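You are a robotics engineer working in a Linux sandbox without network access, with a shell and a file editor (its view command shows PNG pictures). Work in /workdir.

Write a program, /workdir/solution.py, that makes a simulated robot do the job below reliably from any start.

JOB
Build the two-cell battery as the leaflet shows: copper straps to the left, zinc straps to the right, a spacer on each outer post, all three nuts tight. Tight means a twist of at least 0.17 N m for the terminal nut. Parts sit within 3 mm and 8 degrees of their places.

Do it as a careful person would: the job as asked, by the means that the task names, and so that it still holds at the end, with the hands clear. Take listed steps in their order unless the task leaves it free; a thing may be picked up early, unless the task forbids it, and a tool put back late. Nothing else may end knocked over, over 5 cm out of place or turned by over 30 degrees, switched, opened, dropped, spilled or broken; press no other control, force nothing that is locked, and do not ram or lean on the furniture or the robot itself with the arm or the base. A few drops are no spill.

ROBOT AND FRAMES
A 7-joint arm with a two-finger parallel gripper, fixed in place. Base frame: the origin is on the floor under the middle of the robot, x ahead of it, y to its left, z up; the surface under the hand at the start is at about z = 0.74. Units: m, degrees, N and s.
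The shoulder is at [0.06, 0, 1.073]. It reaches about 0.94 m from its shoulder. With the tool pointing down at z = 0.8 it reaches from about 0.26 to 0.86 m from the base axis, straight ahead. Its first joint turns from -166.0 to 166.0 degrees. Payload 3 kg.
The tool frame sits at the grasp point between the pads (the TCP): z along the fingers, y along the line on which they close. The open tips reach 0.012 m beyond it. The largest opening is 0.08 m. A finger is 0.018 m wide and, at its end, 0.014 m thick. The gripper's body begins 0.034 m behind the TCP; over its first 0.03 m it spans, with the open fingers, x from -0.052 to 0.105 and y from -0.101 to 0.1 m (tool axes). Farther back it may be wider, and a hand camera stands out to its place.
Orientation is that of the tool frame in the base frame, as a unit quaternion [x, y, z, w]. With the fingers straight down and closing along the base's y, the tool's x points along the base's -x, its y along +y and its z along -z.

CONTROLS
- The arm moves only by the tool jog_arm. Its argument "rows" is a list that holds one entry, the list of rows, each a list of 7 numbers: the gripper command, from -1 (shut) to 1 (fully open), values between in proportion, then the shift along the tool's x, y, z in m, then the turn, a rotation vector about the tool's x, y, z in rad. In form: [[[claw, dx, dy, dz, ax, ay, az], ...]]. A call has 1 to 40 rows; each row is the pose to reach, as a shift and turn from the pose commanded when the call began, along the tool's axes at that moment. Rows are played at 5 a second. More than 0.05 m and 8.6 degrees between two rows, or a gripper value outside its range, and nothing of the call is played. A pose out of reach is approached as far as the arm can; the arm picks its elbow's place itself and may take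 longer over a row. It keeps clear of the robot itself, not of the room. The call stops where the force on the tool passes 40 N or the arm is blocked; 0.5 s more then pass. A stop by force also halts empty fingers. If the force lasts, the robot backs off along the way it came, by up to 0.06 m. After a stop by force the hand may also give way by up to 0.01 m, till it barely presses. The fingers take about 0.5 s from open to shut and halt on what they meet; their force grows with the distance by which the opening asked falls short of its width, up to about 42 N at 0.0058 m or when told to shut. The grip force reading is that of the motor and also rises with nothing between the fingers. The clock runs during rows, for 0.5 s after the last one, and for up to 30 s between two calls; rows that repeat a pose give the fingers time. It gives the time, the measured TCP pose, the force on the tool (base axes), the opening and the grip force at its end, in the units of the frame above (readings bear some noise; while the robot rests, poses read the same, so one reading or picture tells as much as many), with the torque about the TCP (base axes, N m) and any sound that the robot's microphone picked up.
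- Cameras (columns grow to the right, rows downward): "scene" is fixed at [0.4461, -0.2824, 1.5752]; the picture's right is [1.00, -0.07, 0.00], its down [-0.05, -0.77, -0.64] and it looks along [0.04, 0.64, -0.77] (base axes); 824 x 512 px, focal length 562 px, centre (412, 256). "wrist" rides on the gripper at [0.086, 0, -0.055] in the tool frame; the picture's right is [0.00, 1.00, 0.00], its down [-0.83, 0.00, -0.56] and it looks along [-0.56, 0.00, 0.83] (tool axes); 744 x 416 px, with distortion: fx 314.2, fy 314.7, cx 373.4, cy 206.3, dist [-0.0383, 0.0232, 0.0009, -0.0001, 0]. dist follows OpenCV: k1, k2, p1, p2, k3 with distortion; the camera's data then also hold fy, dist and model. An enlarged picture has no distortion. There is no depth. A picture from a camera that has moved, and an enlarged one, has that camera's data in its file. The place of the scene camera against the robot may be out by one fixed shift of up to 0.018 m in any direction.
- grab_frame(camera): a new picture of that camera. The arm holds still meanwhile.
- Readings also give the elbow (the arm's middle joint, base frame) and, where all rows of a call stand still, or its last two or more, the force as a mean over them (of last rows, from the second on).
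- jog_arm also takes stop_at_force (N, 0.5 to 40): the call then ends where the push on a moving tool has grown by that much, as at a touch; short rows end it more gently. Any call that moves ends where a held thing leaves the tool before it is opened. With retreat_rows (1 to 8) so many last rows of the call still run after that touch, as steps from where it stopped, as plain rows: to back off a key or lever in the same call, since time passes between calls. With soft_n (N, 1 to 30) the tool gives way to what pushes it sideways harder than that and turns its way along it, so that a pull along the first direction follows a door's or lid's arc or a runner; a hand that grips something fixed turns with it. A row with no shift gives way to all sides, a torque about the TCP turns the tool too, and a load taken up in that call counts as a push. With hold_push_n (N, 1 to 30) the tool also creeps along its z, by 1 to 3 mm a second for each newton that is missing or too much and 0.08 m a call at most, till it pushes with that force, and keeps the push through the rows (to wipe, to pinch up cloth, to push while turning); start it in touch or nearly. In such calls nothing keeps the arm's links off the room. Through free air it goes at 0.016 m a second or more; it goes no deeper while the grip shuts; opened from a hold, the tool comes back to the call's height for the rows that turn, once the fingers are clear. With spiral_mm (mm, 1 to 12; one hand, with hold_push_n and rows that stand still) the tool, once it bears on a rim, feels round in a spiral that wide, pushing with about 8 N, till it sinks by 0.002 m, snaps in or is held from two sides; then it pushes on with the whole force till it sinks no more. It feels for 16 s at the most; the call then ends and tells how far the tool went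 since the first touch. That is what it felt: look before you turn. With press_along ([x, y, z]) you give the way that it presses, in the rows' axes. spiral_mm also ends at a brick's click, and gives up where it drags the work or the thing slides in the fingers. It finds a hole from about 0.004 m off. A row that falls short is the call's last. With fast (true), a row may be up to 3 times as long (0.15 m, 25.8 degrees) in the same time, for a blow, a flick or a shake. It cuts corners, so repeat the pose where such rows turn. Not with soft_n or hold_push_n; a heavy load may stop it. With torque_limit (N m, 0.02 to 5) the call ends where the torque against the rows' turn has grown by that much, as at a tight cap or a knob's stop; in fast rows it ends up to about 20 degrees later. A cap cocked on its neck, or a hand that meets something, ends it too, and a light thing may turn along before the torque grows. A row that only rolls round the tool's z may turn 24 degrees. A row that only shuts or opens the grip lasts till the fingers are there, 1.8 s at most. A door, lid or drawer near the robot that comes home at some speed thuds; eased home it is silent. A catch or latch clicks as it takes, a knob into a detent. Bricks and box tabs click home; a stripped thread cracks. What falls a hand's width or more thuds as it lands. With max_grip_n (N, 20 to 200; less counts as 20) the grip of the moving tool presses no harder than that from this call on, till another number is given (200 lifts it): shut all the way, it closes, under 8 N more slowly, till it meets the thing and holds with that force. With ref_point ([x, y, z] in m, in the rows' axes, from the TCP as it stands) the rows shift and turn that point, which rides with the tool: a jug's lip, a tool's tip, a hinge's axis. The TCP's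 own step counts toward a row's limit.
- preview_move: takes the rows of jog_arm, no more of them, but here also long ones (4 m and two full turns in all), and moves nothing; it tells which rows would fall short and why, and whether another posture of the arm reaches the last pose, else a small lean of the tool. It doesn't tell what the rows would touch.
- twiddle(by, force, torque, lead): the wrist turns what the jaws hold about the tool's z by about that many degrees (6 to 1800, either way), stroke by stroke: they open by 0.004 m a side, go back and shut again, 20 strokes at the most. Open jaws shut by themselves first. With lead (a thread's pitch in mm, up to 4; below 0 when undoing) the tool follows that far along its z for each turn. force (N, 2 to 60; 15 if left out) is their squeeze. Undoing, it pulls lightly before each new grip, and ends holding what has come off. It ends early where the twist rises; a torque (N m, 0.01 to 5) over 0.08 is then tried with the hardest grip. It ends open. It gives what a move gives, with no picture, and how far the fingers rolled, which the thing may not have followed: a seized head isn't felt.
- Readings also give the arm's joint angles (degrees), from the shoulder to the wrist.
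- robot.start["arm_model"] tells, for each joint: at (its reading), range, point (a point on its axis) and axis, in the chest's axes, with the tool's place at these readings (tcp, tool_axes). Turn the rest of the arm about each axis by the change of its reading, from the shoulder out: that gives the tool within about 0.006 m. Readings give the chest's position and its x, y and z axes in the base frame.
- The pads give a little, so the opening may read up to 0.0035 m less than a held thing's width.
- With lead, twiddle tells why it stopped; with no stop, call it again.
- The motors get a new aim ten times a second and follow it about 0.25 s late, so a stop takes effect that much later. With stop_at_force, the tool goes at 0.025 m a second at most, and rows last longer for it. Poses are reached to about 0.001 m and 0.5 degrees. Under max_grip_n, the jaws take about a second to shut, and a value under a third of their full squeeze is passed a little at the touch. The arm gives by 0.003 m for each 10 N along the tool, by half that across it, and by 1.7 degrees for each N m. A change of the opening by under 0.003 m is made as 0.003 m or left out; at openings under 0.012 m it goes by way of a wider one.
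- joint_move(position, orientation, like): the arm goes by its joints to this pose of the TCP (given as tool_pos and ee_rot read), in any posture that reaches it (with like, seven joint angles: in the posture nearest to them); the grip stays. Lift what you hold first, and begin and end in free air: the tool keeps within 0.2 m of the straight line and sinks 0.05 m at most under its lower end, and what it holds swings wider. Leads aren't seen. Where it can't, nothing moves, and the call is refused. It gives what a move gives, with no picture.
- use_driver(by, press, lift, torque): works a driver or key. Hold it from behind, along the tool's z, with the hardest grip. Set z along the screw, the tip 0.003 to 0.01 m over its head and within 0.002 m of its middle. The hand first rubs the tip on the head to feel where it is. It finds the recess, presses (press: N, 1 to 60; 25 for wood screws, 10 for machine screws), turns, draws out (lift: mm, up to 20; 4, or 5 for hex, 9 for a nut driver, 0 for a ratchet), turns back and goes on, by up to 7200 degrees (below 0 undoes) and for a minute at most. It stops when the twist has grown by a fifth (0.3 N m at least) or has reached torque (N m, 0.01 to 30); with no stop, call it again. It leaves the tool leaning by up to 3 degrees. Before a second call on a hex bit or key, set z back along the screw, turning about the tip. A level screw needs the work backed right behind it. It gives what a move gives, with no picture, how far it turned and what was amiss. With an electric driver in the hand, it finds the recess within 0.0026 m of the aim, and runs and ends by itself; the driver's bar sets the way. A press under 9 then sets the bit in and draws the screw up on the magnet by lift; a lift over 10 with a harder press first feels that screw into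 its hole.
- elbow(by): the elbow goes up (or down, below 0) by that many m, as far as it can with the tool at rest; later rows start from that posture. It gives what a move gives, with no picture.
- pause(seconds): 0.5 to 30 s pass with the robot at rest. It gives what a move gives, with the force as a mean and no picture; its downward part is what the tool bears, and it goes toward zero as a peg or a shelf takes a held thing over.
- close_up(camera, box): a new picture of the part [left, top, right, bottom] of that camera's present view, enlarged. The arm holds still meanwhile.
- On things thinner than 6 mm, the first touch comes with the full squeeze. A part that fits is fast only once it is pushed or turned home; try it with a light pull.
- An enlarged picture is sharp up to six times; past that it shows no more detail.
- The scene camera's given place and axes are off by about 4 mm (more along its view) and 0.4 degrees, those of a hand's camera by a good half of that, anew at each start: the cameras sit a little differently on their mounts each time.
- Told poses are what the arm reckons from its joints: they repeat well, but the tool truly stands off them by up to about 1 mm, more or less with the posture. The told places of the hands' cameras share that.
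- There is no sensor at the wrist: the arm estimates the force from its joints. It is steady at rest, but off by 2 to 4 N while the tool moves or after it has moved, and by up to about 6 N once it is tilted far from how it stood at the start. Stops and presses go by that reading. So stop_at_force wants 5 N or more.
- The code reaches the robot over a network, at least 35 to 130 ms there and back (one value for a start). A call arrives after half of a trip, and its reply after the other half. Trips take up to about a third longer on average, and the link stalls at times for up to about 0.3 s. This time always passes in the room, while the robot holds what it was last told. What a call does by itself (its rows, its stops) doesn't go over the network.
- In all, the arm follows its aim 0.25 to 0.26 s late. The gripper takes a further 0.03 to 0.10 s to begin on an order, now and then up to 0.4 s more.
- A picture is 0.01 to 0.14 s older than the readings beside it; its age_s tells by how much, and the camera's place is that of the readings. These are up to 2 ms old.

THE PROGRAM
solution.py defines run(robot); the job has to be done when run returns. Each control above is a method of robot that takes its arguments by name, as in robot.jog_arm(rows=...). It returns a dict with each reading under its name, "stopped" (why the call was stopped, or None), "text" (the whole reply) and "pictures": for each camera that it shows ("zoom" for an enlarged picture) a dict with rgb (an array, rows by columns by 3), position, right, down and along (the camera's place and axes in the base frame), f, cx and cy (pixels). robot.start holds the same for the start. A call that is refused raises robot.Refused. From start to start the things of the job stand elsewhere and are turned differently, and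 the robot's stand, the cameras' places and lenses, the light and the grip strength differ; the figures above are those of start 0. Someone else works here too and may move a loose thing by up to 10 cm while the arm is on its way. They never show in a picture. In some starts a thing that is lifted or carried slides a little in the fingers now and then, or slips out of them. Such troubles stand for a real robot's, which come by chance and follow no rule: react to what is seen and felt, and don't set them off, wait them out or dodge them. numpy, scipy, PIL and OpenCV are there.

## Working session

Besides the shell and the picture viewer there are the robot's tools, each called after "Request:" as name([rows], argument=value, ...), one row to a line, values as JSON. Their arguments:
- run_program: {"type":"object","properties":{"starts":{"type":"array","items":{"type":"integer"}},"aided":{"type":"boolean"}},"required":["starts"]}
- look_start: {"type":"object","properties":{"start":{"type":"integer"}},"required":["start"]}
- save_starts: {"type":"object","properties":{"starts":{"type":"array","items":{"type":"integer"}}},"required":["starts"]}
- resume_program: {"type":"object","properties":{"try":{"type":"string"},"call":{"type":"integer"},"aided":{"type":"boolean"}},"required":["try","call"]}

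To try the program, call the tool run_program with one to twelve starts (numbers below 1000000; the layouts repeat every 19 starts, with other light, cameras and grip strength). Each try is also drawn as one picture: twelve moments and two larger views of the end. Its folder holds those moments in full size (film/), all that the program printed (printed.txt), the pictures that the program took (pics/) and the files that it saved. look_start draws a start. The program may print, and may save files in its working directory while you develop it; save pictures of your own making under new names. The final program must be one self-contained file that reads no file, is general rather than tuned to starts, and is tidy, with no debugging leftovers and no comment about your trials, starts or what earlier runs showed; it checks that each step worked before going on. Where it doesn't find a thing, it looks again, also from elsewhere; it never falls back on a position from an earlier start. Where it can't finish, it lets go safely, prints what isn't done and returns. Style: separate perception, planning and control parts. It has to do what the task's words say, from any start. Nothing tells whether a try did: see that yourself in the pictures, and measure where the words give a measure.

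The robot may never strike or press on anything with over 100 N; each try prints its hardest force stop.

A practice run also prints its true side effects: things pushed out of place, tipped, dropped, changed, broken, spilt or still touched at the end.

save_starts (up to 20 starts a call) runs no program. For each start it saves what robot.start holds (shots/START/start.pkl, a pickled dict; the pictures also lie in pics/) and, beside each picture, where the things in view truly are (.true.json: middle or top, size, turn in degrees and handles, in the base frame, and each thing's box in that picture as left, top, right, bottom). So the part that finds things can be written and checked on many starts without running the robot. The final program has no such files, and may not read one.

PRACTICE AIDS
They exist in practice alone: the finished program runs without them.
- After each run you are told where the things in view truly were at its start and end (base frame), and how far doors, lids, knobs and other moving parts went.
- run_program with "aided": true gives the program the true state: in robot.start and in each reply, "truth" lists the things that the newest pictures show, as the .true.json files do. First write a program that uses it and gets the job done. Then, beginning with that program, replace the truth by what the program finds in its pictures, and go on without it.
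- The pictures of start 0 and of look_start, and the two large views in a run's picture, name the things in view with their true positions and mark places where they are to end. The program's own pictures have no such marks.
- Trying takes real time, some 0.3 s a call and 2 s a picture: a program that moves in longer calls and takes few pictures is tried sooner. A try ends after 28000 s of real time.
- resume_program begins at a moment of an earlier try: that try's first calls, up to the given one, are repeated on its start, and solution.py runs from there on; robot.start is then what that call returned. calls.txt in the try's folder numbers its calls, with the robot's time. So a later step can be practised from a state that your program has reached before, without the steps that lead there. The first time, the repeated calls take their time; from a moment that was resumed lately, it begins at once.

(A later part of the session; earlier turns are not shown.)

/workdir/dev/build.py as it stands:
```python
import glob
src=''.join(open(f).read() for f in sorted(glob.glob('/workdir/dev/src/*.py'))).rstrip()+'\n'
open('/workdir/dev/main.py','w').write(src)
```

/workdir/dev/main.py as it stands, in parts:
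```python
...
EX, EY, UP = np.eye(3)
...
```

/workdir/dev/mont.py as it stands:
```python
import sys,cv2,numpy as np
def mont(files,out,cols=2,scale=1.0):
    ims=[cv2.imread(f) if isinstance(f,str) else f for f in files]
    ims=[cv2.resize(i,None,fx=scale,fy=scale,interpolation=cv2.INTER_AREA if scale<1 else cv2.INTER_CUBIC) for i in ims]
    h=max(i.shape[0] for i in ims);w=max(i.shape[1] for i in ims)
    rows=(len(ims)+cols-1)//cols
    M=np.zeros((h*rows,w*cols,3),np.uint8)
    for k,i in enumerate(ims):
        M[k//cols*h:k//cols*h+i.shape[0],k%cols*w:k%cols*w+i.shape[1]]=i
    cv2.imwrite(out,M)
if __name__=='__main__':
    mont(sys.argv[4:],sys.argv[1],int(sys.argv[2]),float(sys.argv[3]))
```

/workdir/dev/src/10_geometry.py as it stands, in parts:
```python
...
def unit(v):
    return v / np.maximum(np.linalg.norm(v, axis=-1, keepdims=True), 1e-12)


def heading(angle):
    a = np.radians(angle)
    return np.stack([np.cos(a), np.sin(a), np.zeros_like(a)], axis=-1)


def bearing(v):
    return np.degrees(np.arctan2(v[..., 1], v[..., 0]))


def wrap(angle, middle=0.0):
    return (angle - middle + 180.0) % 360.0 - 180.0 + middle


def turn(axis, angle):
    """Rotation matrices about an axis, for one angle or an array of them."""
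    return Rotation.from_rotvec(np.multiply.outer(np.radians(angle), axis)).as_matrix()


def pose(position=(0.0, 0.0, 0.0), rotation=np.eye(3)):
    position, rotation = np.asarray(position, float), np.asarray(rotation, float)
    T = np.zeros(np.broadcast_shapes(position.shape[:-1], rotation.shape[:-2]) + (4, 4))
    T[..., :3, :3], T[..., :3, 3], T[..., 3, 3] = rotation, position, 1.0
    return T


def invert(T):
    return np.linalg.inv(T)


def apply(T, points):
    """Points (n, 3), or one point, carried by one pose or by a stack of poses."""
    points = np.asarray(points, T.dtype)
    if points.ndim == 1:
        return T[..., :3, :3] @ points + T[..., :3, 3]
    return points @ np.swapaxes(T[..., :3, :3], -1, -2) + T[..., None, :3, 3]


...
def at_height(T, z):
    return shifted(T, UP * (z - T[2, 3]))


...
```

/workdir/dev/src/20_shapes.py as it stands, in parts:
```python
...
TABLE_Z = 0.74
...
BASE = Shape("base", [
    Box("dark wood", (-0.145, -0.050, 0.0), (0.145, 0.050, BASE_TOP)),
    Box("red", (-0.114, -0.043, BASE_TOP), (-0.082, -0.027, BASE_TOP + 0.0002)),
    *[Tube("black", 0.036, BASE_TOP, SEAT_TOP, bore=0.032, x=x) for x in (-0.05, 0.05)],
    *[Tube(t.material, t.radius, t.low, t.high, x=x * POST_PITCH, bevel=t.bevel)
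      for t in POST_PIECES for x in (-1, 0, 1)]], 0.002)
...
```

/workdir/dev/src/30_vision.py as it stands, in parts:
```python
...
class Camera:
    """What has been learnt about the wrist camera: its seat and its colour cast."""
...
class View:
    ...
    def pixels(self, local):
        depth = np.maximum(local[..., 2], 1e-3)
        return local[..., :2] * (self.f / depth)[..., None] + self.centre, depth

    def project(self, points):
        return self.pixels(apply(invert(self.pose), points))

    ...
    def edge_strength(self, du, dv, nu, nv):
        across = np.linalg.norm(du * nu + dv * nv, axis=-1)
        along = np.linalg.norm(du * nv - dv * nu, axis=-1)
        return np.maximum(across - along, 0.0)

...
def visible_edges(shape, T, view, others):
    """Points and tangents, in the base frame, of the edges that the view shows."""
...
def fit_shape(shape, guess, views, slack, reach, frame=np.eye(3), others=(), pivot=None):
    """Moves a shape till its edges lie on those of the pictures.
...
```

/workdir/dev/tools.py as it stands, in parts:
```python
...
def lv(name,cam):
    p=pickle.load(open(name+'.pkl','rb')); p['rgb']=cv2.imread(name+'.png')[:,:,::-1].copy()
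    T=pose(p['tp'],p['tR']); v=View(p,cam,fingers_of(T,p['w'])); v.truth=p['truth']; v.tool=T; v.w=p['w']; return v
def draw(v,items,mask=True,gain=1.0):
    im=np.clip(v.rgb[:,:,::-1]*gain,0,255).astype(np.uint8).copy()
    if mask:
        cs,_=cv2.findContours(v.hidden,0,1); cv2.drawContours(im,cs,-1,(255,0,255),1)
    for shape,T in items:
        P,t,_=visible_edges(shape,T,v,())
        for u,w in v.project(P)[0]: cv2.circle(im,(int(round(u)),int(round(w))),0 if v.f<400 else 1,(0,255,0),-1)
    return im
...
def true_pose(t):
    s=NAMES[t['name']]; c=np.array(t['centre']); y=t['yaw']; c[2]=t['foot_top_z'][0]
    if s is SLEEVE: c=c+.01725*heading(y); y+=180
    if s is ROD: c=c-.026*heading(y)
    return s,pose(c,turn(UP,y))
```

View /tmp/a.png

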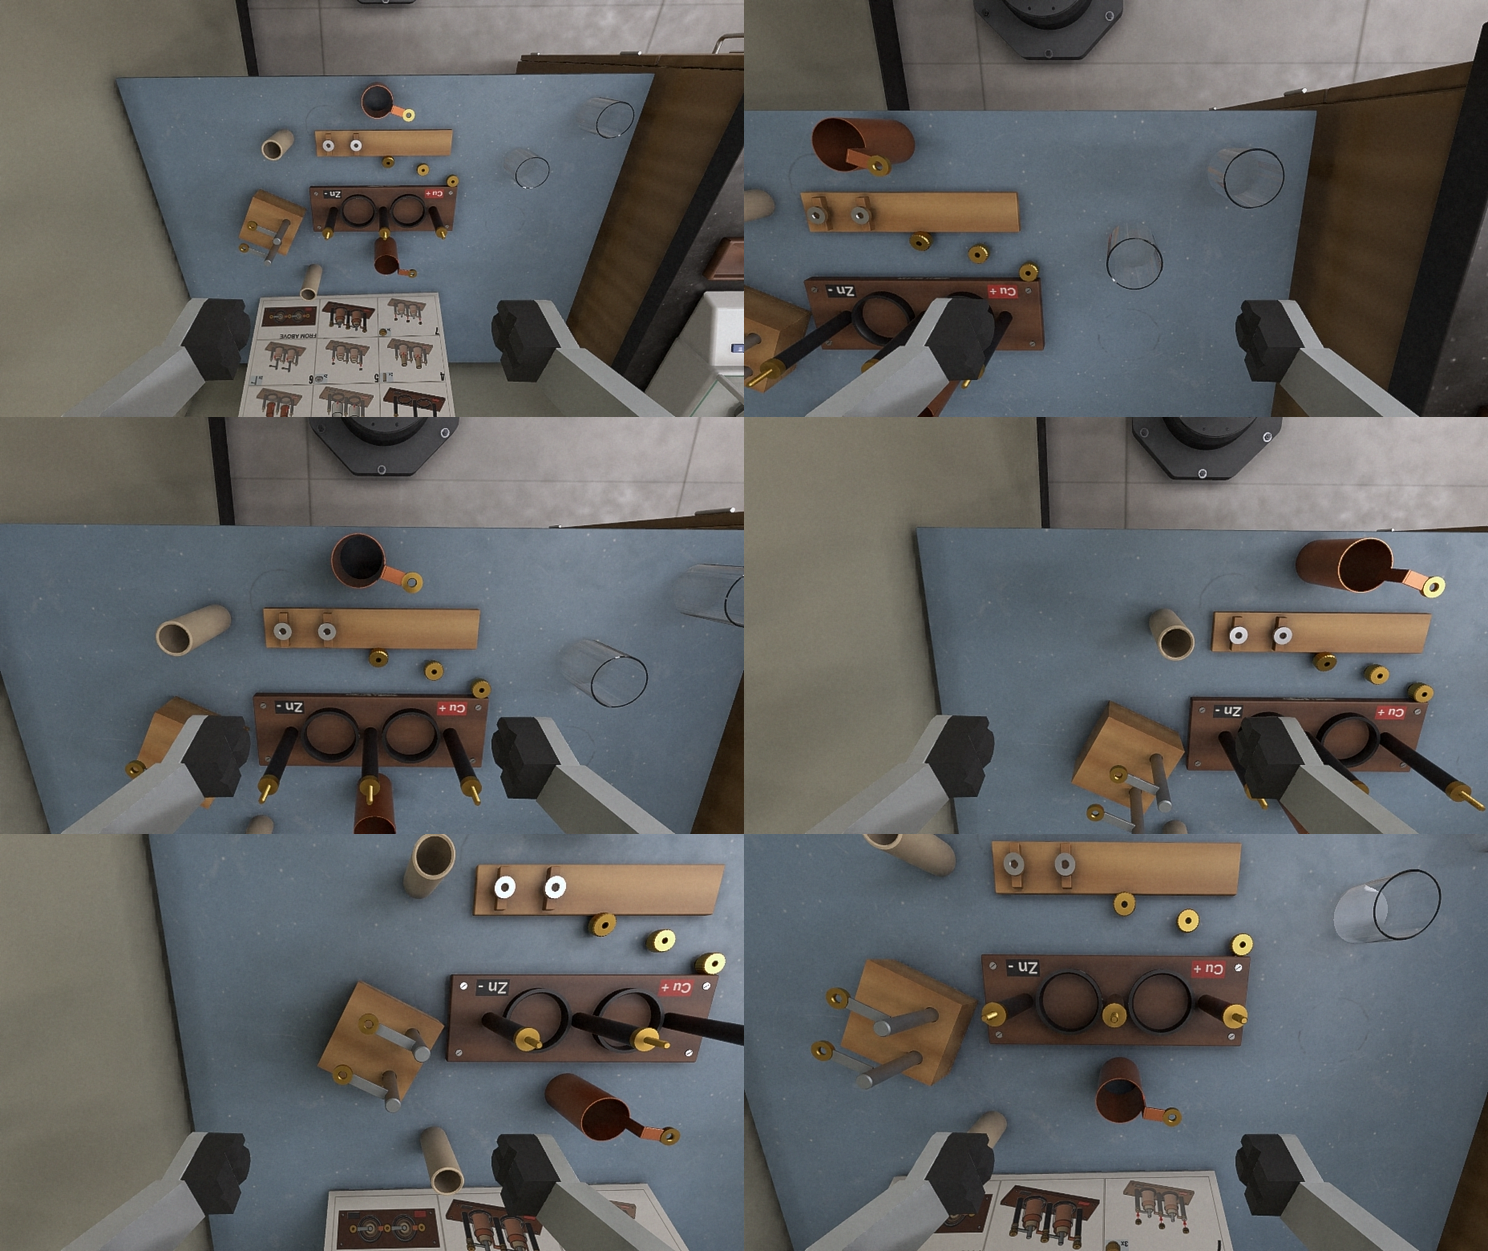

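View /workdir/start0/pics/000_scene.png

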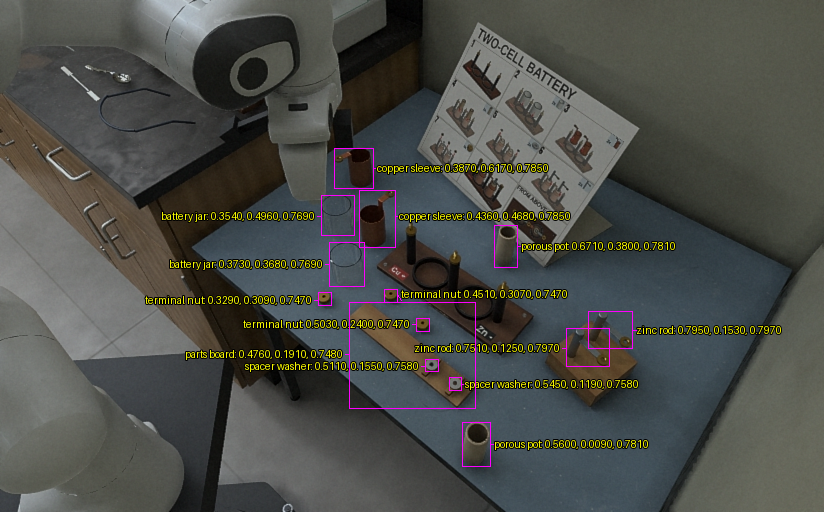

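```bash
cd /workdir; cat > /tmp/t1.py <<'E'
import sys; sys.path.insert(0,'/workdir/dev')
from tools import *
key={'jar':'battery jar','sleeve':'copper sleeve','pot':'porous pot','rod':'zinc rod','washer':'spacer washer','nut':'terminal nut'}
ims=[]
for part in sys.argv[1].split(','):
  for s in (1,7,9,14):
    f=sorted(glob.glob(f'runs/009_start{s}/p_{part}_*.png'))[0][:-4]
    v=lv(f,Camera())
    c=[(np.linalg.norm(v.project(np.array(t['centre']))[0]-v.centre+0*v.centre-(np.array([v.width,v.height])/2-v.centre)),i) for i,t in enumerate(v.truth) if t['name']==key[part]]
    t=v.truth[min(c)[1]]
    sh,T=true_pose(t)
    t0=time.time()
    r=fit_shape(sh,T,[v],[.004,.004,.001,.5,.5,4],.008)
    print(f,v.rgb.shape,round(v.f),np.round((r.pose[:3,3]-T[:3,3])*1e3,1),round(r.quality,2),round(r.seen,2),round(time.time()-t0,2))
    ims.append(draw(v,[(sh,r.pose)],gain=1.2))
mont(ims,'/tmp/a.png',4,.8)
E
python /tmp/t1.py sleeve,rod
```

```text
runs/009_start1/p_sleeve_0 (417, 744, 3) 664 [-1.3 -0.9  0.2] 0.7 0.99 0.09
runs/009_start7/p_sleeve_0 (417, 744, 3) 664 [-2.6 -0.1 -0.1] 0.71 0.87 0.08
runs/009_start9/p_sleeve_0 (417, 744, 3) 660 [-0.7 -1.7  0.7] 0.72 0.98 0.08
runs/009_start14/p_sleeve_0 (417, 744, 3) 799 [-0.2  2.4  1. ] 0.69 0.98 0.08
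runs/009_start1/p_rod_0 (417, 744, 3) 598 [-2.9 -0.3  1.9] 0.69 0.93 0.07
runs/009_start7/p_rod_0 (417, 744, 3) 599 [-1.7  1.  -0.2] 0.67 0.95 0.07
runs/009_start9/p_rod_0 (417, 744, 3) 667 [-2.2 -0.9 -0.7] 0.74 0.92 0.09
runs/009_start14/p_rod_0 (417, 744, 3) 659 [0.9 2.  0.5] 0.65 0.94 0.09
```

View /tmp/a.png

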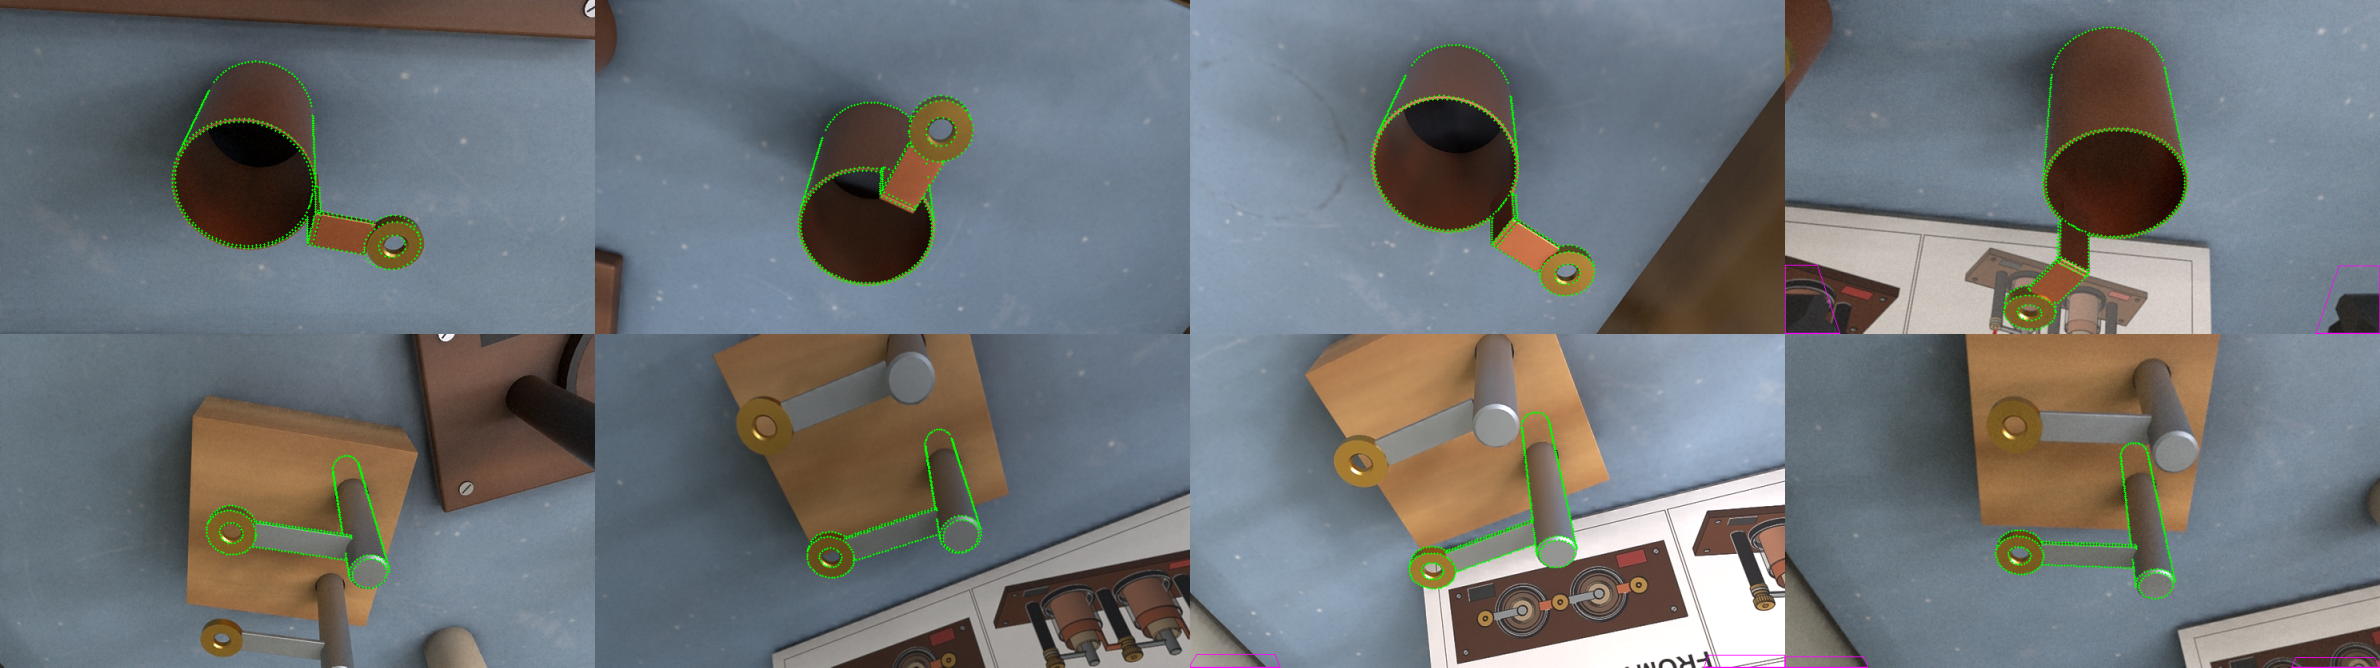

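```bash
cd /workdir; python /tmp/t1.py jar,pot,washer,nut; sed -n 1,80p runs/006_start0/solution.py
```

```text
runs/009_start1/p_jar_0 (417, 744, 3) 1001 [-1.3 -1.4  2. ] 0.71 1.0 0.07
runs/009_start7/p_jar_0 (417, 744, 3) 999 [-2.3 -0.3 -0.1] 0.77 1.0 0.06
runs/009_start9/p_jar_0 (417, 744, 3) 993 [-0.9 -2.   0.1] 0.81 1.0 0.06
runs/009_start14/p_jar_0 (417, 744, 3) 991 [-1.   1.2  1.1] 0.66 1.0 0.07
runs/009_start1/p_pot_0 (417, 744, 3) 783 [-2.1 -1.   1.6] 0.88 1.0 0.06
runs/009_start7/p_pot_0 (417, 744, 3) 724 [-2.5  1.2 -0.4] 0.89 1.0 0.07
runs/009_start9/p_pot_0 (417, 744, 3) 731 [-1.2 -1.2  0.1] 0.93 1.0 0.06
runs/009_start14/p_pot_0 (417, 744, 3) 897 [0.7 2.5 0.8] 0.73 1.0 0.07
runs/009_start1/p_washer_0 (417, 744, 3) 2146 [-1.9 -0.9  2.1] 0.84 1.0 0.06
runs/009_start7/p_washer_0 (417, 744, 3) 2152 [-2.4  1.4  0.6] 0.84 1.0 0.06
runs/009_start9/p_washer_0 (417, 744, 3) 2146 [-1.6 -1.2  0.5] 0.89 1.0 0.06
runs/009_start14/p_washer_0 (417, 744, 3) 2146 [0.1 1.7 1.8] 0.8 1.0 0.06
runs/009_start1/p_nut_0 (417, 744, 3) 2061 [-1.7 -2.1  4.5] 0.72 0.84 0.07
runs/009_start7/p_nut_0 (417, 744, 3) 2009 [-3.3  1.7  2.8] 0.76 0.84 0.07
runs/009_start9/p_nut_90 (417, 744, 3) 2032 [ 0.7  0.1 -1.3] 0.38 0.83 0.07
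runs/009_start14/p_nut_0 (417, 744, 3) 2053 [-1.2  0.3  3.7] 0.71 0.84 0.09
import sys; sys.path.insert(0,'/workdir/dev')
from lib import *
def D(a): return np.array([np.cos(np.radians(a)),np.sin(np.radians(a)),0])
Z=np.array([0,0,1.])
def at(p,z): return np.array([p[0],p[1],z])
def run(robot):
    sys.stdout=open('log.txt','w',buffering=1)
    a=Arm(robot); T=robot.start['truth']
    C=np.array([.56364,.31096,0]); Y=-45; u=D(Y)
    get=lambda n:[t for t in T if t['name']==n]
    def fine(p,R=None):
        for i in range(3):
            a.go(p,R)
            if np.linalg.norm(a.p-p)<.0003: break
    def turn(p,psi):
        cur=np.degrees(np.arctan2(-a.R[1,0],-a.R[0,0])); 
        if cur<-100: cur+=360
        if abs(psi-cur)>150: a.go((a.p+p)/2,down((psi+cur)/2))
        a.go(p,down(psi))
    def pick(name,P,psi,w,top,up,force):
        a.g=claw(w); turn(at(P,max(up,a.p[2])),psi); a.go(P+Z*.05,down(psi)); a.pic(name+'_pre'); fine(P+Z*.02,down(psi)); a.go(P,down(psi),stop_at_force=8)
        a.grip(-1,max_grip_n=force); a.go(at(P,up),down(psi),step=.02); a.pic(name+'_held',[150,150,600,416])
    def place(name,P,psi,h,w):
        turn(at(P,a.p[2]),psi); fine(P+Z*h,down(psi)); a.pic(name+'_over'); a.go(P-Z*.002,down(psi),step=.005,stop_at_force=6); a.pic(name+'_in')
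        a.zoom(name+'_sc',P,.08,'scene')
        a.grip(claw(w)); a.go(at(P,.96),down(psi)); print([t for t in a.pic(name+'_after')['truth'] if np.linalg.norm(np.array(t['centre'])[:2]-P[:2])<.04])
    for k,t in enumerate(get('battery jar')):
        pick(f'jar{k}',at(t['centre'],.798),45 if k==0 else 45,.08,.798,.94,20)
        place(f'jar{k}',at(C+u*(k-.5)*.1,.810),Y,.015,.075)
    for k,t in enumerate(get('copper sleeve')):
        P=at(np.array(t['centre'])+.01725*D(t['yaw']),.809); psi=t['yaw']
        if psi<-80: psi+=360
        pick(f'sl{k}',P,psi,.07,.81,.96,20)
        place(f'sl{k}',at(C+u*(k-.5)*.1,.825),Y,.025,.062)
    for k,t in enumerate(get('porous pot')):
        pick(f'pot{k}',at(t['centre'],.824),45,.055,.822,.97,20)
        place(f'pot{k}',at(C+u*(k-.5)*.1,.840),Y,.02,.045)
    for k,t in enumerate(get('spacer washer')):
        pick(f'wa{k}',at(t['centre'],.7665),44,.034,.76,.9,20)
        place(f'wa{k}',at(C+u*(k-.5)*.2,(.850,.846)[k]+.0065+.004),45,.02,.03)
    for k,t in enumerate(get('zinc rod')):
        P=at(np.array(t['centre'])-.026*D(t['yaw']),.844)
        pick(f'rod{k}',P,t['yaw']+180,.032,.85,.99,20)
        place(f'rod{k}',at(C+u*(k-.5)*.1,.859),Y+180,.025,.025)
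    t=get('terminal nut')[0]
    pick('nut',at(t['centre'],.7555),45,.04,.754,.91,20)
    turn(at(C,.91),45); fine(at(C,.861+.0155+.004),down(45)); a.pic('nut_over',[250,200,500,416])
```

View /tmp/a.png

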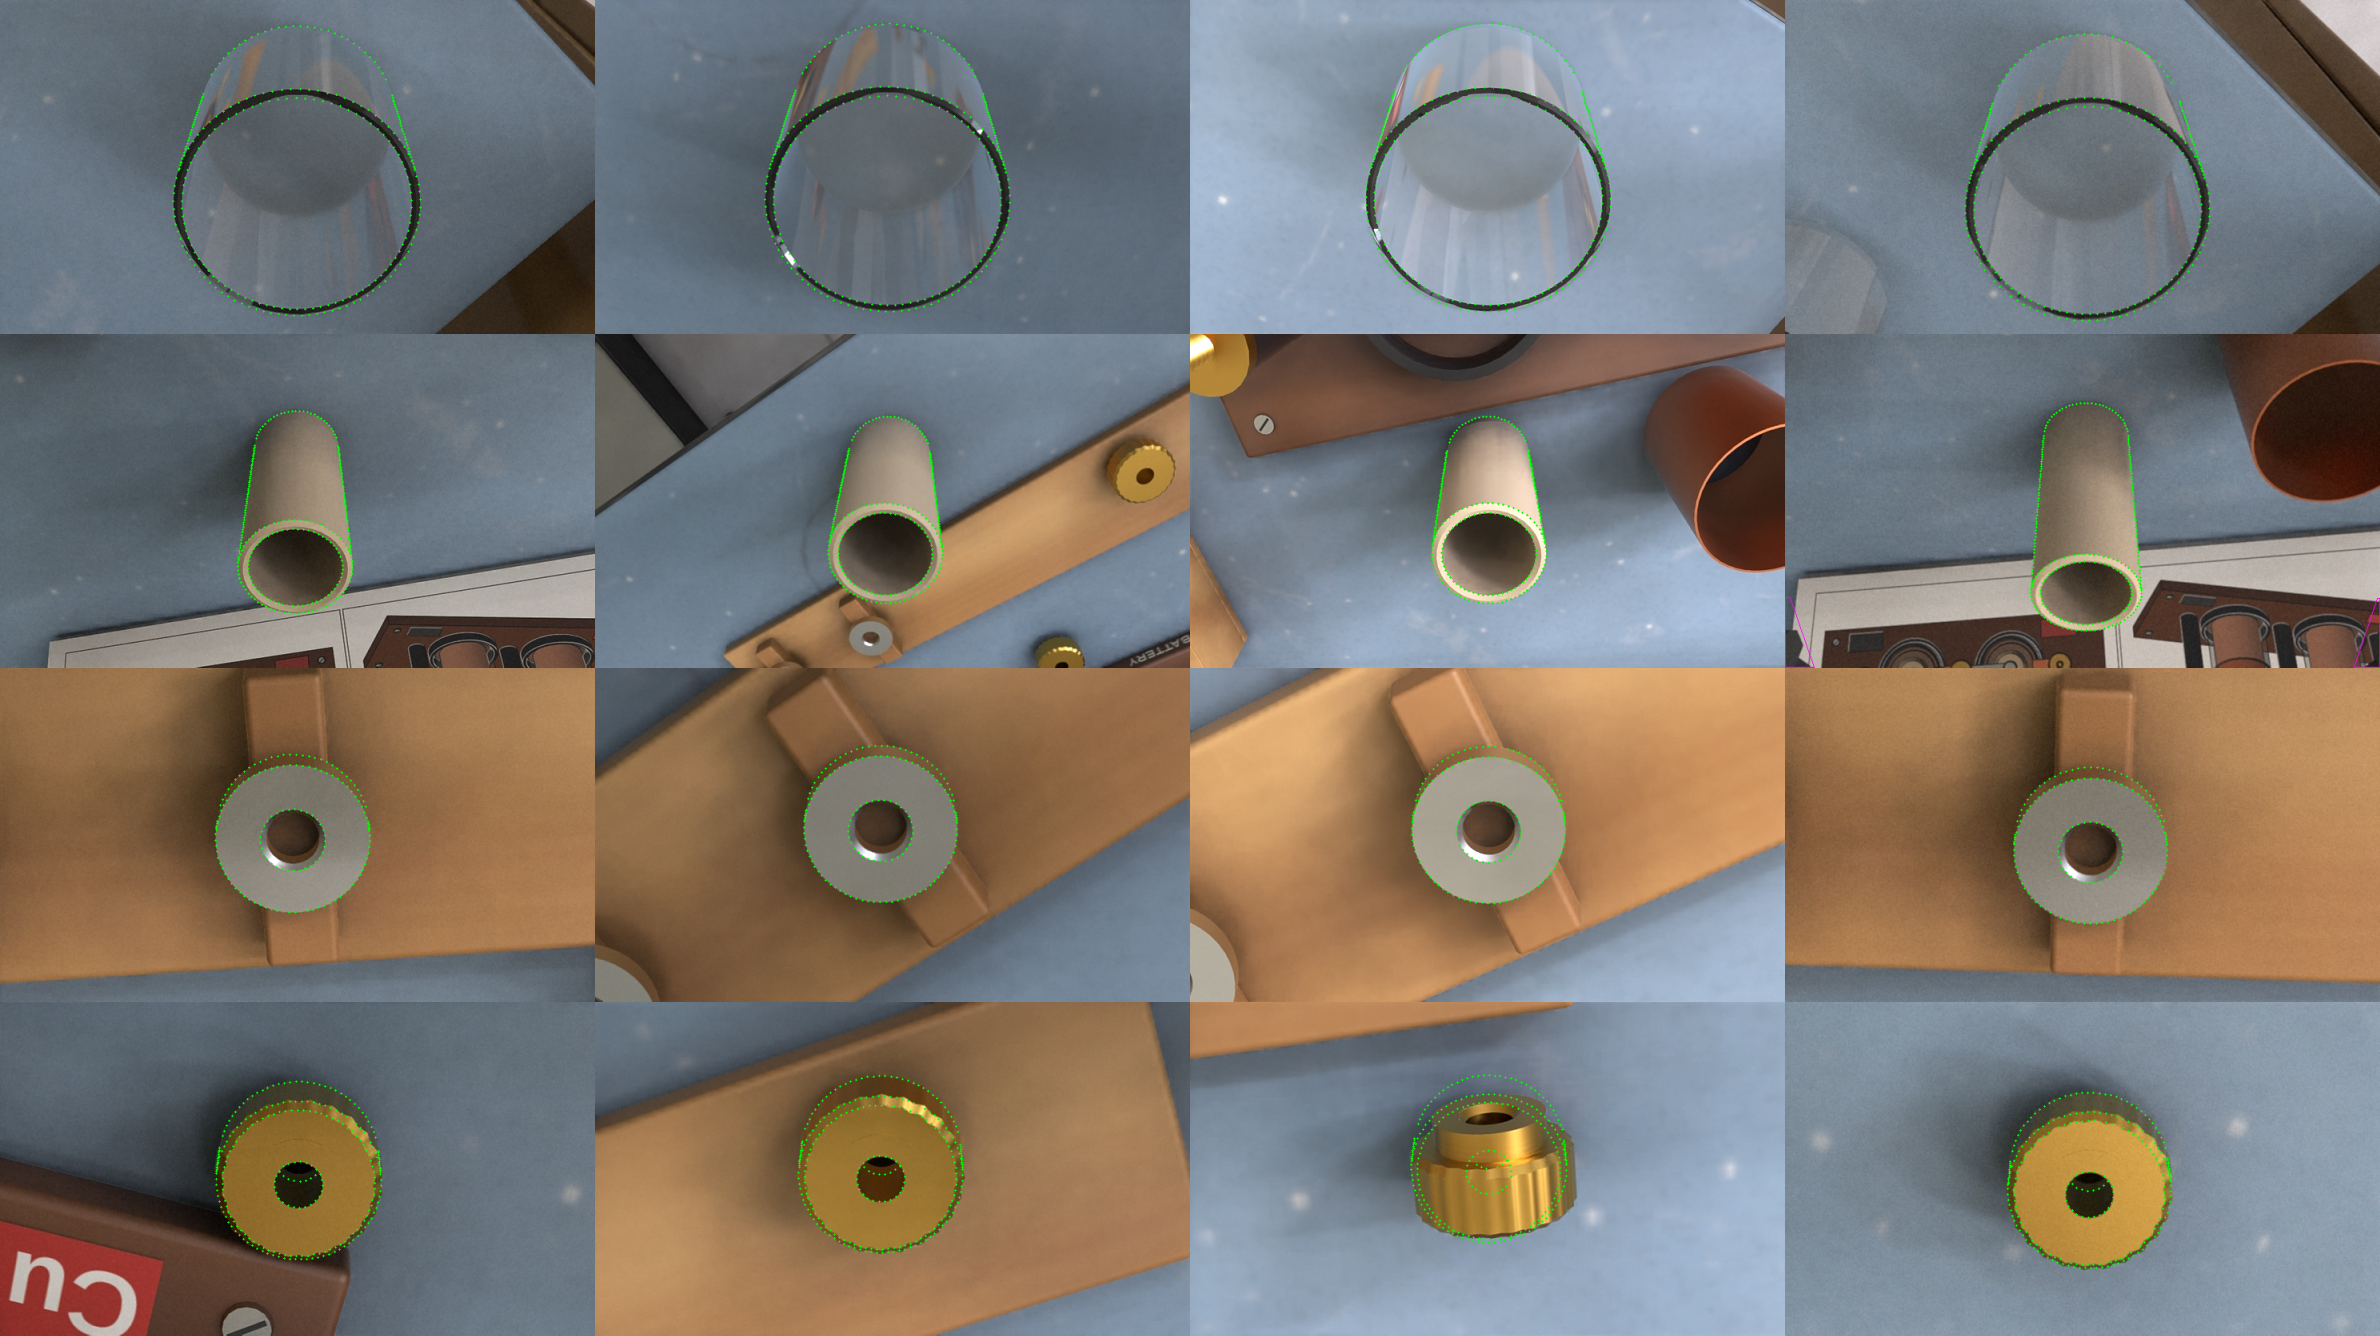

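```bash
cd /workdir; cat >> dev/src/30_vision.py <<'E'
def calibrate(camera, base, views):
    """Finds the camera's true seat from views of the base. Gives the base's pose."""
    marks = []
    for view in views:
        fit = fit_shape(BASE, base, [view], (0.003, 0.003, 0.003, 0.5, 0.5, 0.8), 0.009)
        if fit.quality > 0.4:
            points = visible_edges(BASE, fit.pose, view, ())[0][::5]
            marks.append((view, apply(invert(fit.pose), points), view.project(points)[0]))
    if len(marks) < len(views):
        return None

    def poses(x):
        x = x * [*[0.002] * 3, *[0.004] * 3, 0.02, 0.02, 0.0003, 5.0]
        seat = pose(x[:3], Rotation.from_rotvec(x[3:6]).as_matrix())
        return seat, at_height(base, TABLE_Z) @ pose(x[6:9], turn(UP, x[9]))

    def misses(x):
        seat, place = poses(x)
        rows = [x]
        for view, local, seen in marks:
            uv, depth = view.pixels(apply(invert(view.told @ seat) @ place, local))
            miss = (uv - seen) * depth[:, None] / view.f
            rows.append(miss.ravel() / (0.0001 * np.sqrt(len(local))))
        return np.concatenate(rows)

    camera.seat, base = poses(least_squares(misses, np.zeros(10), diff_step=1e-3).x)
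    return base


E
sed -i 's/(-0.114, -0.043, BASE_TOP), (-0.082, -0.027/(-0.118, -0.045, BASE_TOP), (-0.082, -0.027/' dev/src/20_shapes.py
cat >> dev/tools.py <<'E'
BASES={1:(.492,.451,-45),14:(.494,.523,-45),9:(.564,.379,-45),7:(.344,-.458,-135)}
KEY={'jar':'battery jar','sleeve':'copper sleeve','pot':'porous pot','rod':'zinc rod','washer':'spacer washer','nut':'terminal nut'}
def centre_truth(v,name):
    return min((t for t in v.truth if t['name']==name),key=lambda t:np.linalg.norm(v.project(np.array(t['centre']))[0]-[v.width/2,v.height/2]))
def calibrated(s,pre='cal'):
    cam=Camera(); x,y,a=BASES[s]; B=pose([x,y,.74],turn(UP,a))
    vs=[lv(f'/workdir/runs/009_start{s}/{pre}{k}',cam) for k in range(3)]
    for _ in range(2): B=calibrate(cam,B,vs)
    return cam,B,vs
E
cat > /tmp/t2.py <<'E'
import sys; sys.path.insert(0,'/workdir/dev')
from tools import *
for s in (1,7,9,14):
  for pre in ('cal',):
    t0=time.time(); cam,B,vs=calibrated(s,pre)
    print(s,pre,'seat',cam.seat[:3,3]*1e3,np.degrees(Rotation.from_matrix(cam.seat[:3,:3]).as_rotvec()),B[:3,3],bearing(B[:3,0]),time.time()-t0)
    for v in vs+[lv(f'runs/009_start{s}/calz{k}',cam) for k in range(3)]:
        r=fit_shape(BASE,B,[v],[.002,.002,.002,.2,.2,.3],.004); print('   base',np.round((r.pose[:3,3]-B[:3,3])*1e3,2),round(r.quality,2))
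    for part in KEY:
        f=sorted(glob.glob(f'runs/009_start{s}/p_{part}_*.png'))[0][:-4]
        v=lv(f,cam); sh,T=true_pose(centre_truth(v,KEY[part]))
        r=fit_shape(sh,T,[v],[.004,.004,.0001,.1,.1,4],.008)
        r2=fit_shape(sh,T,[v],[.004,.004,.004,.1,.1,4],.008)
        print('  ',part,np.round((r.pose[:3,3]-T[:3,3])*1e3,1),round(r.quality,2),np.round((r2.pose[:3,3]-T[:3,3])*1e3,1),round(r2.quality,2))
E
python /tmp/t2.py
```

```text
1 cal seat [0.5233 0.3466 1.8137] [ 0.0427 -0.1462 -0.143 ] [0.4924 0.451  0.74  ] -45.123315084772436 1.2643237113952637
   base [ 0.01 -0.1  -0.17] 0.79
   base [-0.02 -0.   -0.37] 0.79
   base [ 0.18 -0.16  0.73] 0.82
   base [ 0.13 -0.33 -0.58] 0.73
   base [-0.3  -0.33  0.15] 0.7
   base [-0.11  0.25  0.08] 0.82
   jar [-0.9 -0.2  0.2] 0.7 [-0.9 -0.3  0.7] 0.71
   sleeve [-0.4 -0.5  0.1] 0.69 [-0.5 -0.6  1.1] 0.68
   pot [-1.  -0.5  0.1] 0.88 [-1.1 -0.5  0.3] 0.88
   rod [-1.5  0.1  0.1] 0.69 [-1.6 -0.   0.6] 0.69
   washer [-0.7 -0.1  0.1] 0.82 [-1.  -0.4  1.2] 0.85
   nut [-0.4 -0.3  0.1] 0.57 [-1.1 -1.5  4. ] 0.74
7 cal seat [ 1.284   1.69   -0.1007] [-0.0933  0.012  -0.0348] [ 0.3446 -0.458   0.74  ] -134.91089453046376 1.205883502960205
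   base [-0.05  0.04 -0.17] 0.82
   base [ 0.04 -0.09 -0.19] 0.81
   base [-0.25 -0.14  0.67] 0.8
   base [-0.41 -0.19 -0.35] 0.79
   base [-0.36  0.27  0.55] 0.71
   base [ 0.21  0.22 -0.01] 0.85
   jar [-0.1 -0.   0.2] 0.75 [-0.3  0.1  1.1] 0.77
   sleeve [-0.4  0.1  0.1] 0.72 [-0.2  0.1 -0.8] 0.71
   pot [-0.8 -0.4  0.1] 0.87 [-0.8 -0.2  0.7] 0.89
   rod [ 0.3 -0.3  0.1] 0.66 [ 0.1 -0.   0.9] 0.66
   washer [-0.7 -0.6  0.1] 0.79 [-0.8  0.   1.9] 0.84
   nut [-0.6 -0.4  0.1] 0.53 [-1.4  0.9  4.4] 0.76
9 cal seat [-0.8145  0.7076 -0.054 ] [-0.2277 -0.0439  0.0096] [0.5645 0.3794 0.74  ] -44.844132325227 1.1566851139068604
   base [ 0.05 -0.05 -0.32] 0.85
   base [ 0.06 -0.05 -0.14] 0.82
   base [ 0.12 -0.18  0.7 ] 0.84
   base [ 0.25 -0.3  -0.54] 0.78
   base [-0.24 -0.4   0.34] 0.76
   base [-0.09  0.12 -0.02] 0.86
   jar [ 0.5 -0.7  0.2] 0.78 [ 0.5 -0.9  0.9] 0.8
   sleeve [ 0.9 -0.5 -0. ] 0.71 [ 0.8 -0.8  1.5] 0.71
   pot [ 0.8 -1.   0.2] 0.9 [ 0.5 -1.2  0.9] 0.93
   rod [-0.  -1.1  0. ] 0.74 [-0.  -1.1  0. ] 0.74
   washer [ 0.5 -1.4  0.1] 0.85 [-0.  -1.6  1.5] 0.89
   nut [1.6 1.  0. ] 0.34 [ 0.2 -1.3  4.6] 0.36
14 cal seat [-0.5073 -0.0763 -0.2329] [ 0.1371 -0.1414 -0.0866] [0.4937 0.5225 0.74  ] -44.849851839456484 1.1492116451263428
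   base [-0.08 -0.1  -0.1 ] 0.73
   base [ 0.08  0.19 -0.21] 0.74
   base [ 0.34 -0.28  0.81] 0.74
   base [ 0.18 -0.51 -0.39] 0.68
   base [-0.27 -0.08  0.42] 0.61
   base [-0.02 -0.    0.03] 0.77
   jar [0.2 0.5 0.2] 0.64 [0.1 0.3 1.1] 0.65
   sleeve [0.5 1.4 0.2] 0.69 [0.4 1.1 0.8] 0.69
   pot [1.1 1.3 0.1] 0.73 [0.9 1.1 0.5] 0.73
   rod [0.9 0.4 0. ] 0.65 [0.7 0.2 0.4] 0.65
   washer [0.8 0.8 0.1] 0.74 [0.2 0.2 2.1] 0.8
   nut [0.1 0.2 0.1] 0.53 [-0.5 -1.2  4.4] 0.72
```

```bash
cd /workdir; cat > /tmp/t3.py <<'E'
import sys; sys.path.insert(0,'/workdir/dev')
from tools import *
def profile(v,T,x,z,rs,arc=None):
    a=np.arange(0,360,3.); out=heading(a); eye=apply(invert(T),v.eye); d=bearing(eye-[x,0,0])
    if arc=='near': out=out[np.abs(wrap(a-d))<70]
    if arc=='far': out=out[np.abs(wrap(a-d))>110]
    if arc=='side': out=out[np.abs(np.abs(wrap(a-d))-90)<20]
    res=[]
    for r in rs:
        P=apply(T,out*r+[x,0,z]); uv=v.project(P)[0]; t=unit(v.project(apply(T,out*r+[x,0,z]+1e-4*np.cross(UP,out)))[0]-uv); n=np.c_[t[:,1],-t[:,0]]
        w=uv[:,None].astype(np.float32)
        du,dv=(cv2.remap(s,w,None,cv2.INTER_LINEAR) for s in v.slopes)
        res.append(v.edge_strength(du,dv,n[:,None,:1],n[:,None,1:]).mean())
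    res=np.array(res); k=[i for i in range(1,len(rs)-1) if res[i]>res[i-1] and res[i]>=res[i+1] and res[i]>.8]
    return ' '.join('%.2f(%.1f)'%(rs[i]*1e3,res[i]) for i in k)
if __name__=='__main__':
  for s in (1,7,9,14):
    cam,B,vs=calibrated(s); print(s)
    for part,rings in (('washer',[(0,.004,.002,.012)]),('nut',[(0,.014,.002,.014)]),('pot',[(0,.082,.012,.02)]),('jar',[(0,.058,.025,.032)]),('sleeve',[(0,.07,.021,.027),(.05,.09,.002,.011)]),('rod',[(0,.105,.004,.009),(.05,.09,.002,.011)])):
        f=sorted(glob.glob(f'runs/009_start{s}/p_{part}_*.png'))[0][:-4]
        v=lv(f,cam); sh,T=true_pose(centre_truth(v,KEY[part]))
        r=fit_shape(sh,T,[v],[.004,.004,.0001,.1,.1,4],.008)
        for x,z,a,b in rings: print('  ',part,z,profile(v,r.pose,x,z,np.arange(a,b,.00005),'side'))
E
python /tmp/t3.py; python - <<'E'
import sys; sys.path.insert(0,'/workdir/dev')
from tools import *
v=lv('/workdir/runs/009_start1/over',Camera())
for t in v.truth: print({k:t[k] for k in t if k!='box'})
E
```

```text
1
   washer 0.004 2.30(1.1) 2.85(1.5) 3.40(9.0) 4.20(4.6) 10.05(10.0)
   nut 0.014 3.30(19.1) 10.55(5.9) 11.40(5.9)
   pot 0.082 13.95(9.4) 15.55(6.2) 17.05(5.9)
   jar 0.058 27.65(18.9) 28.75(6.2) 29.50(13.0)
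   sleeve 0.07 21.85(0.9) 22.05(0.9) 23.75(11.5) 24.75(6.5) 25.95(2.5)
   sleeve 0.09 3.80(6.0) 4.30(3.5) 8.95(9.6)
   rod 0.105 6.00(3.5) 6.90(3.5)
   rod 0.09 3.50(4.8) 4.15(3.7) 8.85(6.7)
7
   washer 0.004 2.30(1.3) 2.40(1.3) 2.85(1.8) 3.40(10.9) 4.20(6.1) 10.10(14.5)
   nut 0.014 2.90(2.4) 3.20(15.9) 3.40(14.6) 10.60(3.4) 11.50(4.6)
   pot 0.082 12.80(0.9) 13.95(13.3) 15.60(5.9) 17.15(5.9)
   jar 0.058 27.70(23.3) 28.75(5.0) 29.50(16.2)
   sleeve 0.07 23.70(32.7)
   sleeve 0.09 3.45(12.1) 4.20(7.7) 8.95(12.7)
   rod 0.105 5.95(4.3) 7.00(3.3)
   rod 0.09 3.35(7.5) 8.80(12.2)
9
   washer 0.004 2.90(2.5) 3.40(16.0) 4.20(7.9) 10.10(18.8)
   nut 0.014 3.25(0.9) 4.70(1.5) 5.25(2.4) 5.90(2.1) 6.55(0.8) 6.80(0.9) 7.40(3.6) 7.60(3.4) 8.75(2.5) 9.20(2.8) 9.30(2.8) 9.70(3.7) 10.05(3.7) 10.40(1.9) 10.85(3.0) 11.45(7.1) 12.30(4.1)
   pot 0.082 13.05(1.0) 14.00(13.4) 15.60(8.6) 17.15(10.3)
   jar 0.058 25.30(1.2) 25.50(1.2) 25.70(1.2) 26.45(1.1) 26.80(1.2) 27.05(1.3) 27.65(33.3) 28.75(11.4) 29.55(27.6)
   sleeve 0.07 23.85(26.3) 24.75(12.1)
   sleeve 0.09 2.75(5.7) 4.15(7.6) 4.80(7.2) 8.25(8.4) 9.60(7.7)
   rod 0.105 5.95(4.6) 6.80(9.8)
   rod 0.09 3.65(6.2) 4.15(5.7) 8.85(19.5)
14
   washer 0.004 2.30(1.0) 2.80(0.9) 3.40(7.2) 4.20(2.9) 10.10(7.2)
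   nut 0.014 3.30(18.3) 10.55(4.1) 11.45(5.7)
   pot 0.082 13.90(6.8) 15.60(2.9) 17.05(2.0) 19.40(2.0)
   jar 0.058 27.75(13.2) 28.75(4.7) 29.50(10.2)
   sleeve 0.07 22.75(0.8) 23.65(17.8)
   sleeve 0.09 2.50(1.7) 8.80(6.5) 10.70(3.4)
   rod 0.105 5.95(2.0) 6.90(2.2)
   rod 0.09 3.70(2.7) 8.80(8.3)
{'name': 'battery jar', 'centre': [0.1, 0.586, 0.769], 'size': [0.059, 0.059, 0.058], 'yaw': 120.0, 'tilt': 0, 'foot_top_z': [0.74, 0.798]}
{'name': 'copper sleeve', 'centre': [0.342, 0.305, 0.785], 'size': [0.084, 0.049, 0.09], 'yaw': -64.0, 'tilt': 0, 'foot_top_z': [0.74, 0.83]}
{'name': 'porous pot', 'centre': [0.713, 0.453, 0.781], 'size': [0.034, 0.034, 0.082], 'yaw': -43.0, 'tilt': 0, 'foot_top_z': [0.74, 0.822]}
{'name': 'zinc rod', 'centre': [0.644, 0.3, 0.797], 'size': [0.066, 0.018, 0.105], 'yaw': -72.0, 'tilt': 0, 'foot_top_z': [0.745, 0.85]}
{'name': 'spacer washer', 'centre': [0.433, 0.32, 0.758], 'size': [0.02, 0.02, 0.004], 'yaw': -45.0, 'tilt': 0, 'foot_top_z': [0.756, 0.76]}
{'name': 'battery jar', 'centre': [0.244, 0.568, 0.769], 'size': [0.059, 0.059, 0.058], 'yaw': 87.0, 'tilt': 0, 'foot_top_z': [0.74, 0.798]}
{'name': 'copper sleeve', 'centre': [0.544, 0.534, 0.785], 'size': [0.084, 0.049, 0.09], 'yaw': -54.0, 'tilt': 0, 'foot_top_z': [0.74, 0.83]}
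{'name': 'porous pot', 'centre': [0.52, 0.22, 0.781], 'size': [0.034, 0.034, 0.082], 'yaw': 17.0, 'tilt': 0, 'foot_top_z': [0.74, 0.822]}
{'name': 'zinc rod', 'centre': [0.693, 0.316, 0.797], 'size': [0.066, 0.018, 0.105], 'yaw': -72.0, 'tilt': 0, 'foot_top_z': [0.745, 0.85]}
{'name': 'spacer washer', 'centre': [0.469, 0.285, 0.758], 'size': [0.02, 0.02, 0.004], 'yaw': -45.0, 'tilt': 0, 'foot_top_z': [0.756, 0.76]}
{'name': 'terminal nut', 'centre': [0.355, 0.502, 0.747], 'size': [0.023, 0.023, 0.014], 'yaw': -53.0, 'tilt': 0, 'foot_top_z': [0.74, 0.754]}
{'name': 'terminal nut', 'centre': [0.38, 0.444, 0.747], 'size': [0.023, 0.023, 0.014], 'yaw': 144.0, 'tilt': 0, 'foot_top_z': [0.74, 0.754]}
{'name': 'terminal nut', 'centre': [0.416, 0.385, 0.749], 'size': [0.023, 0.023, 0.014], 'yaw': 28.0, 'tilt': 14, 'foot_top_z': [0.738, 0.759]}
```

```bash
cd /workdir; python dev/mont.py /tmp/a.png 3 1 runs/006_start0/{sl0_held,sl0_over,rod0_held,rod0_over,wa0_held,wa0_over,nut_held,nut_over,pot0_over}.png
```

```text
(no output)
```

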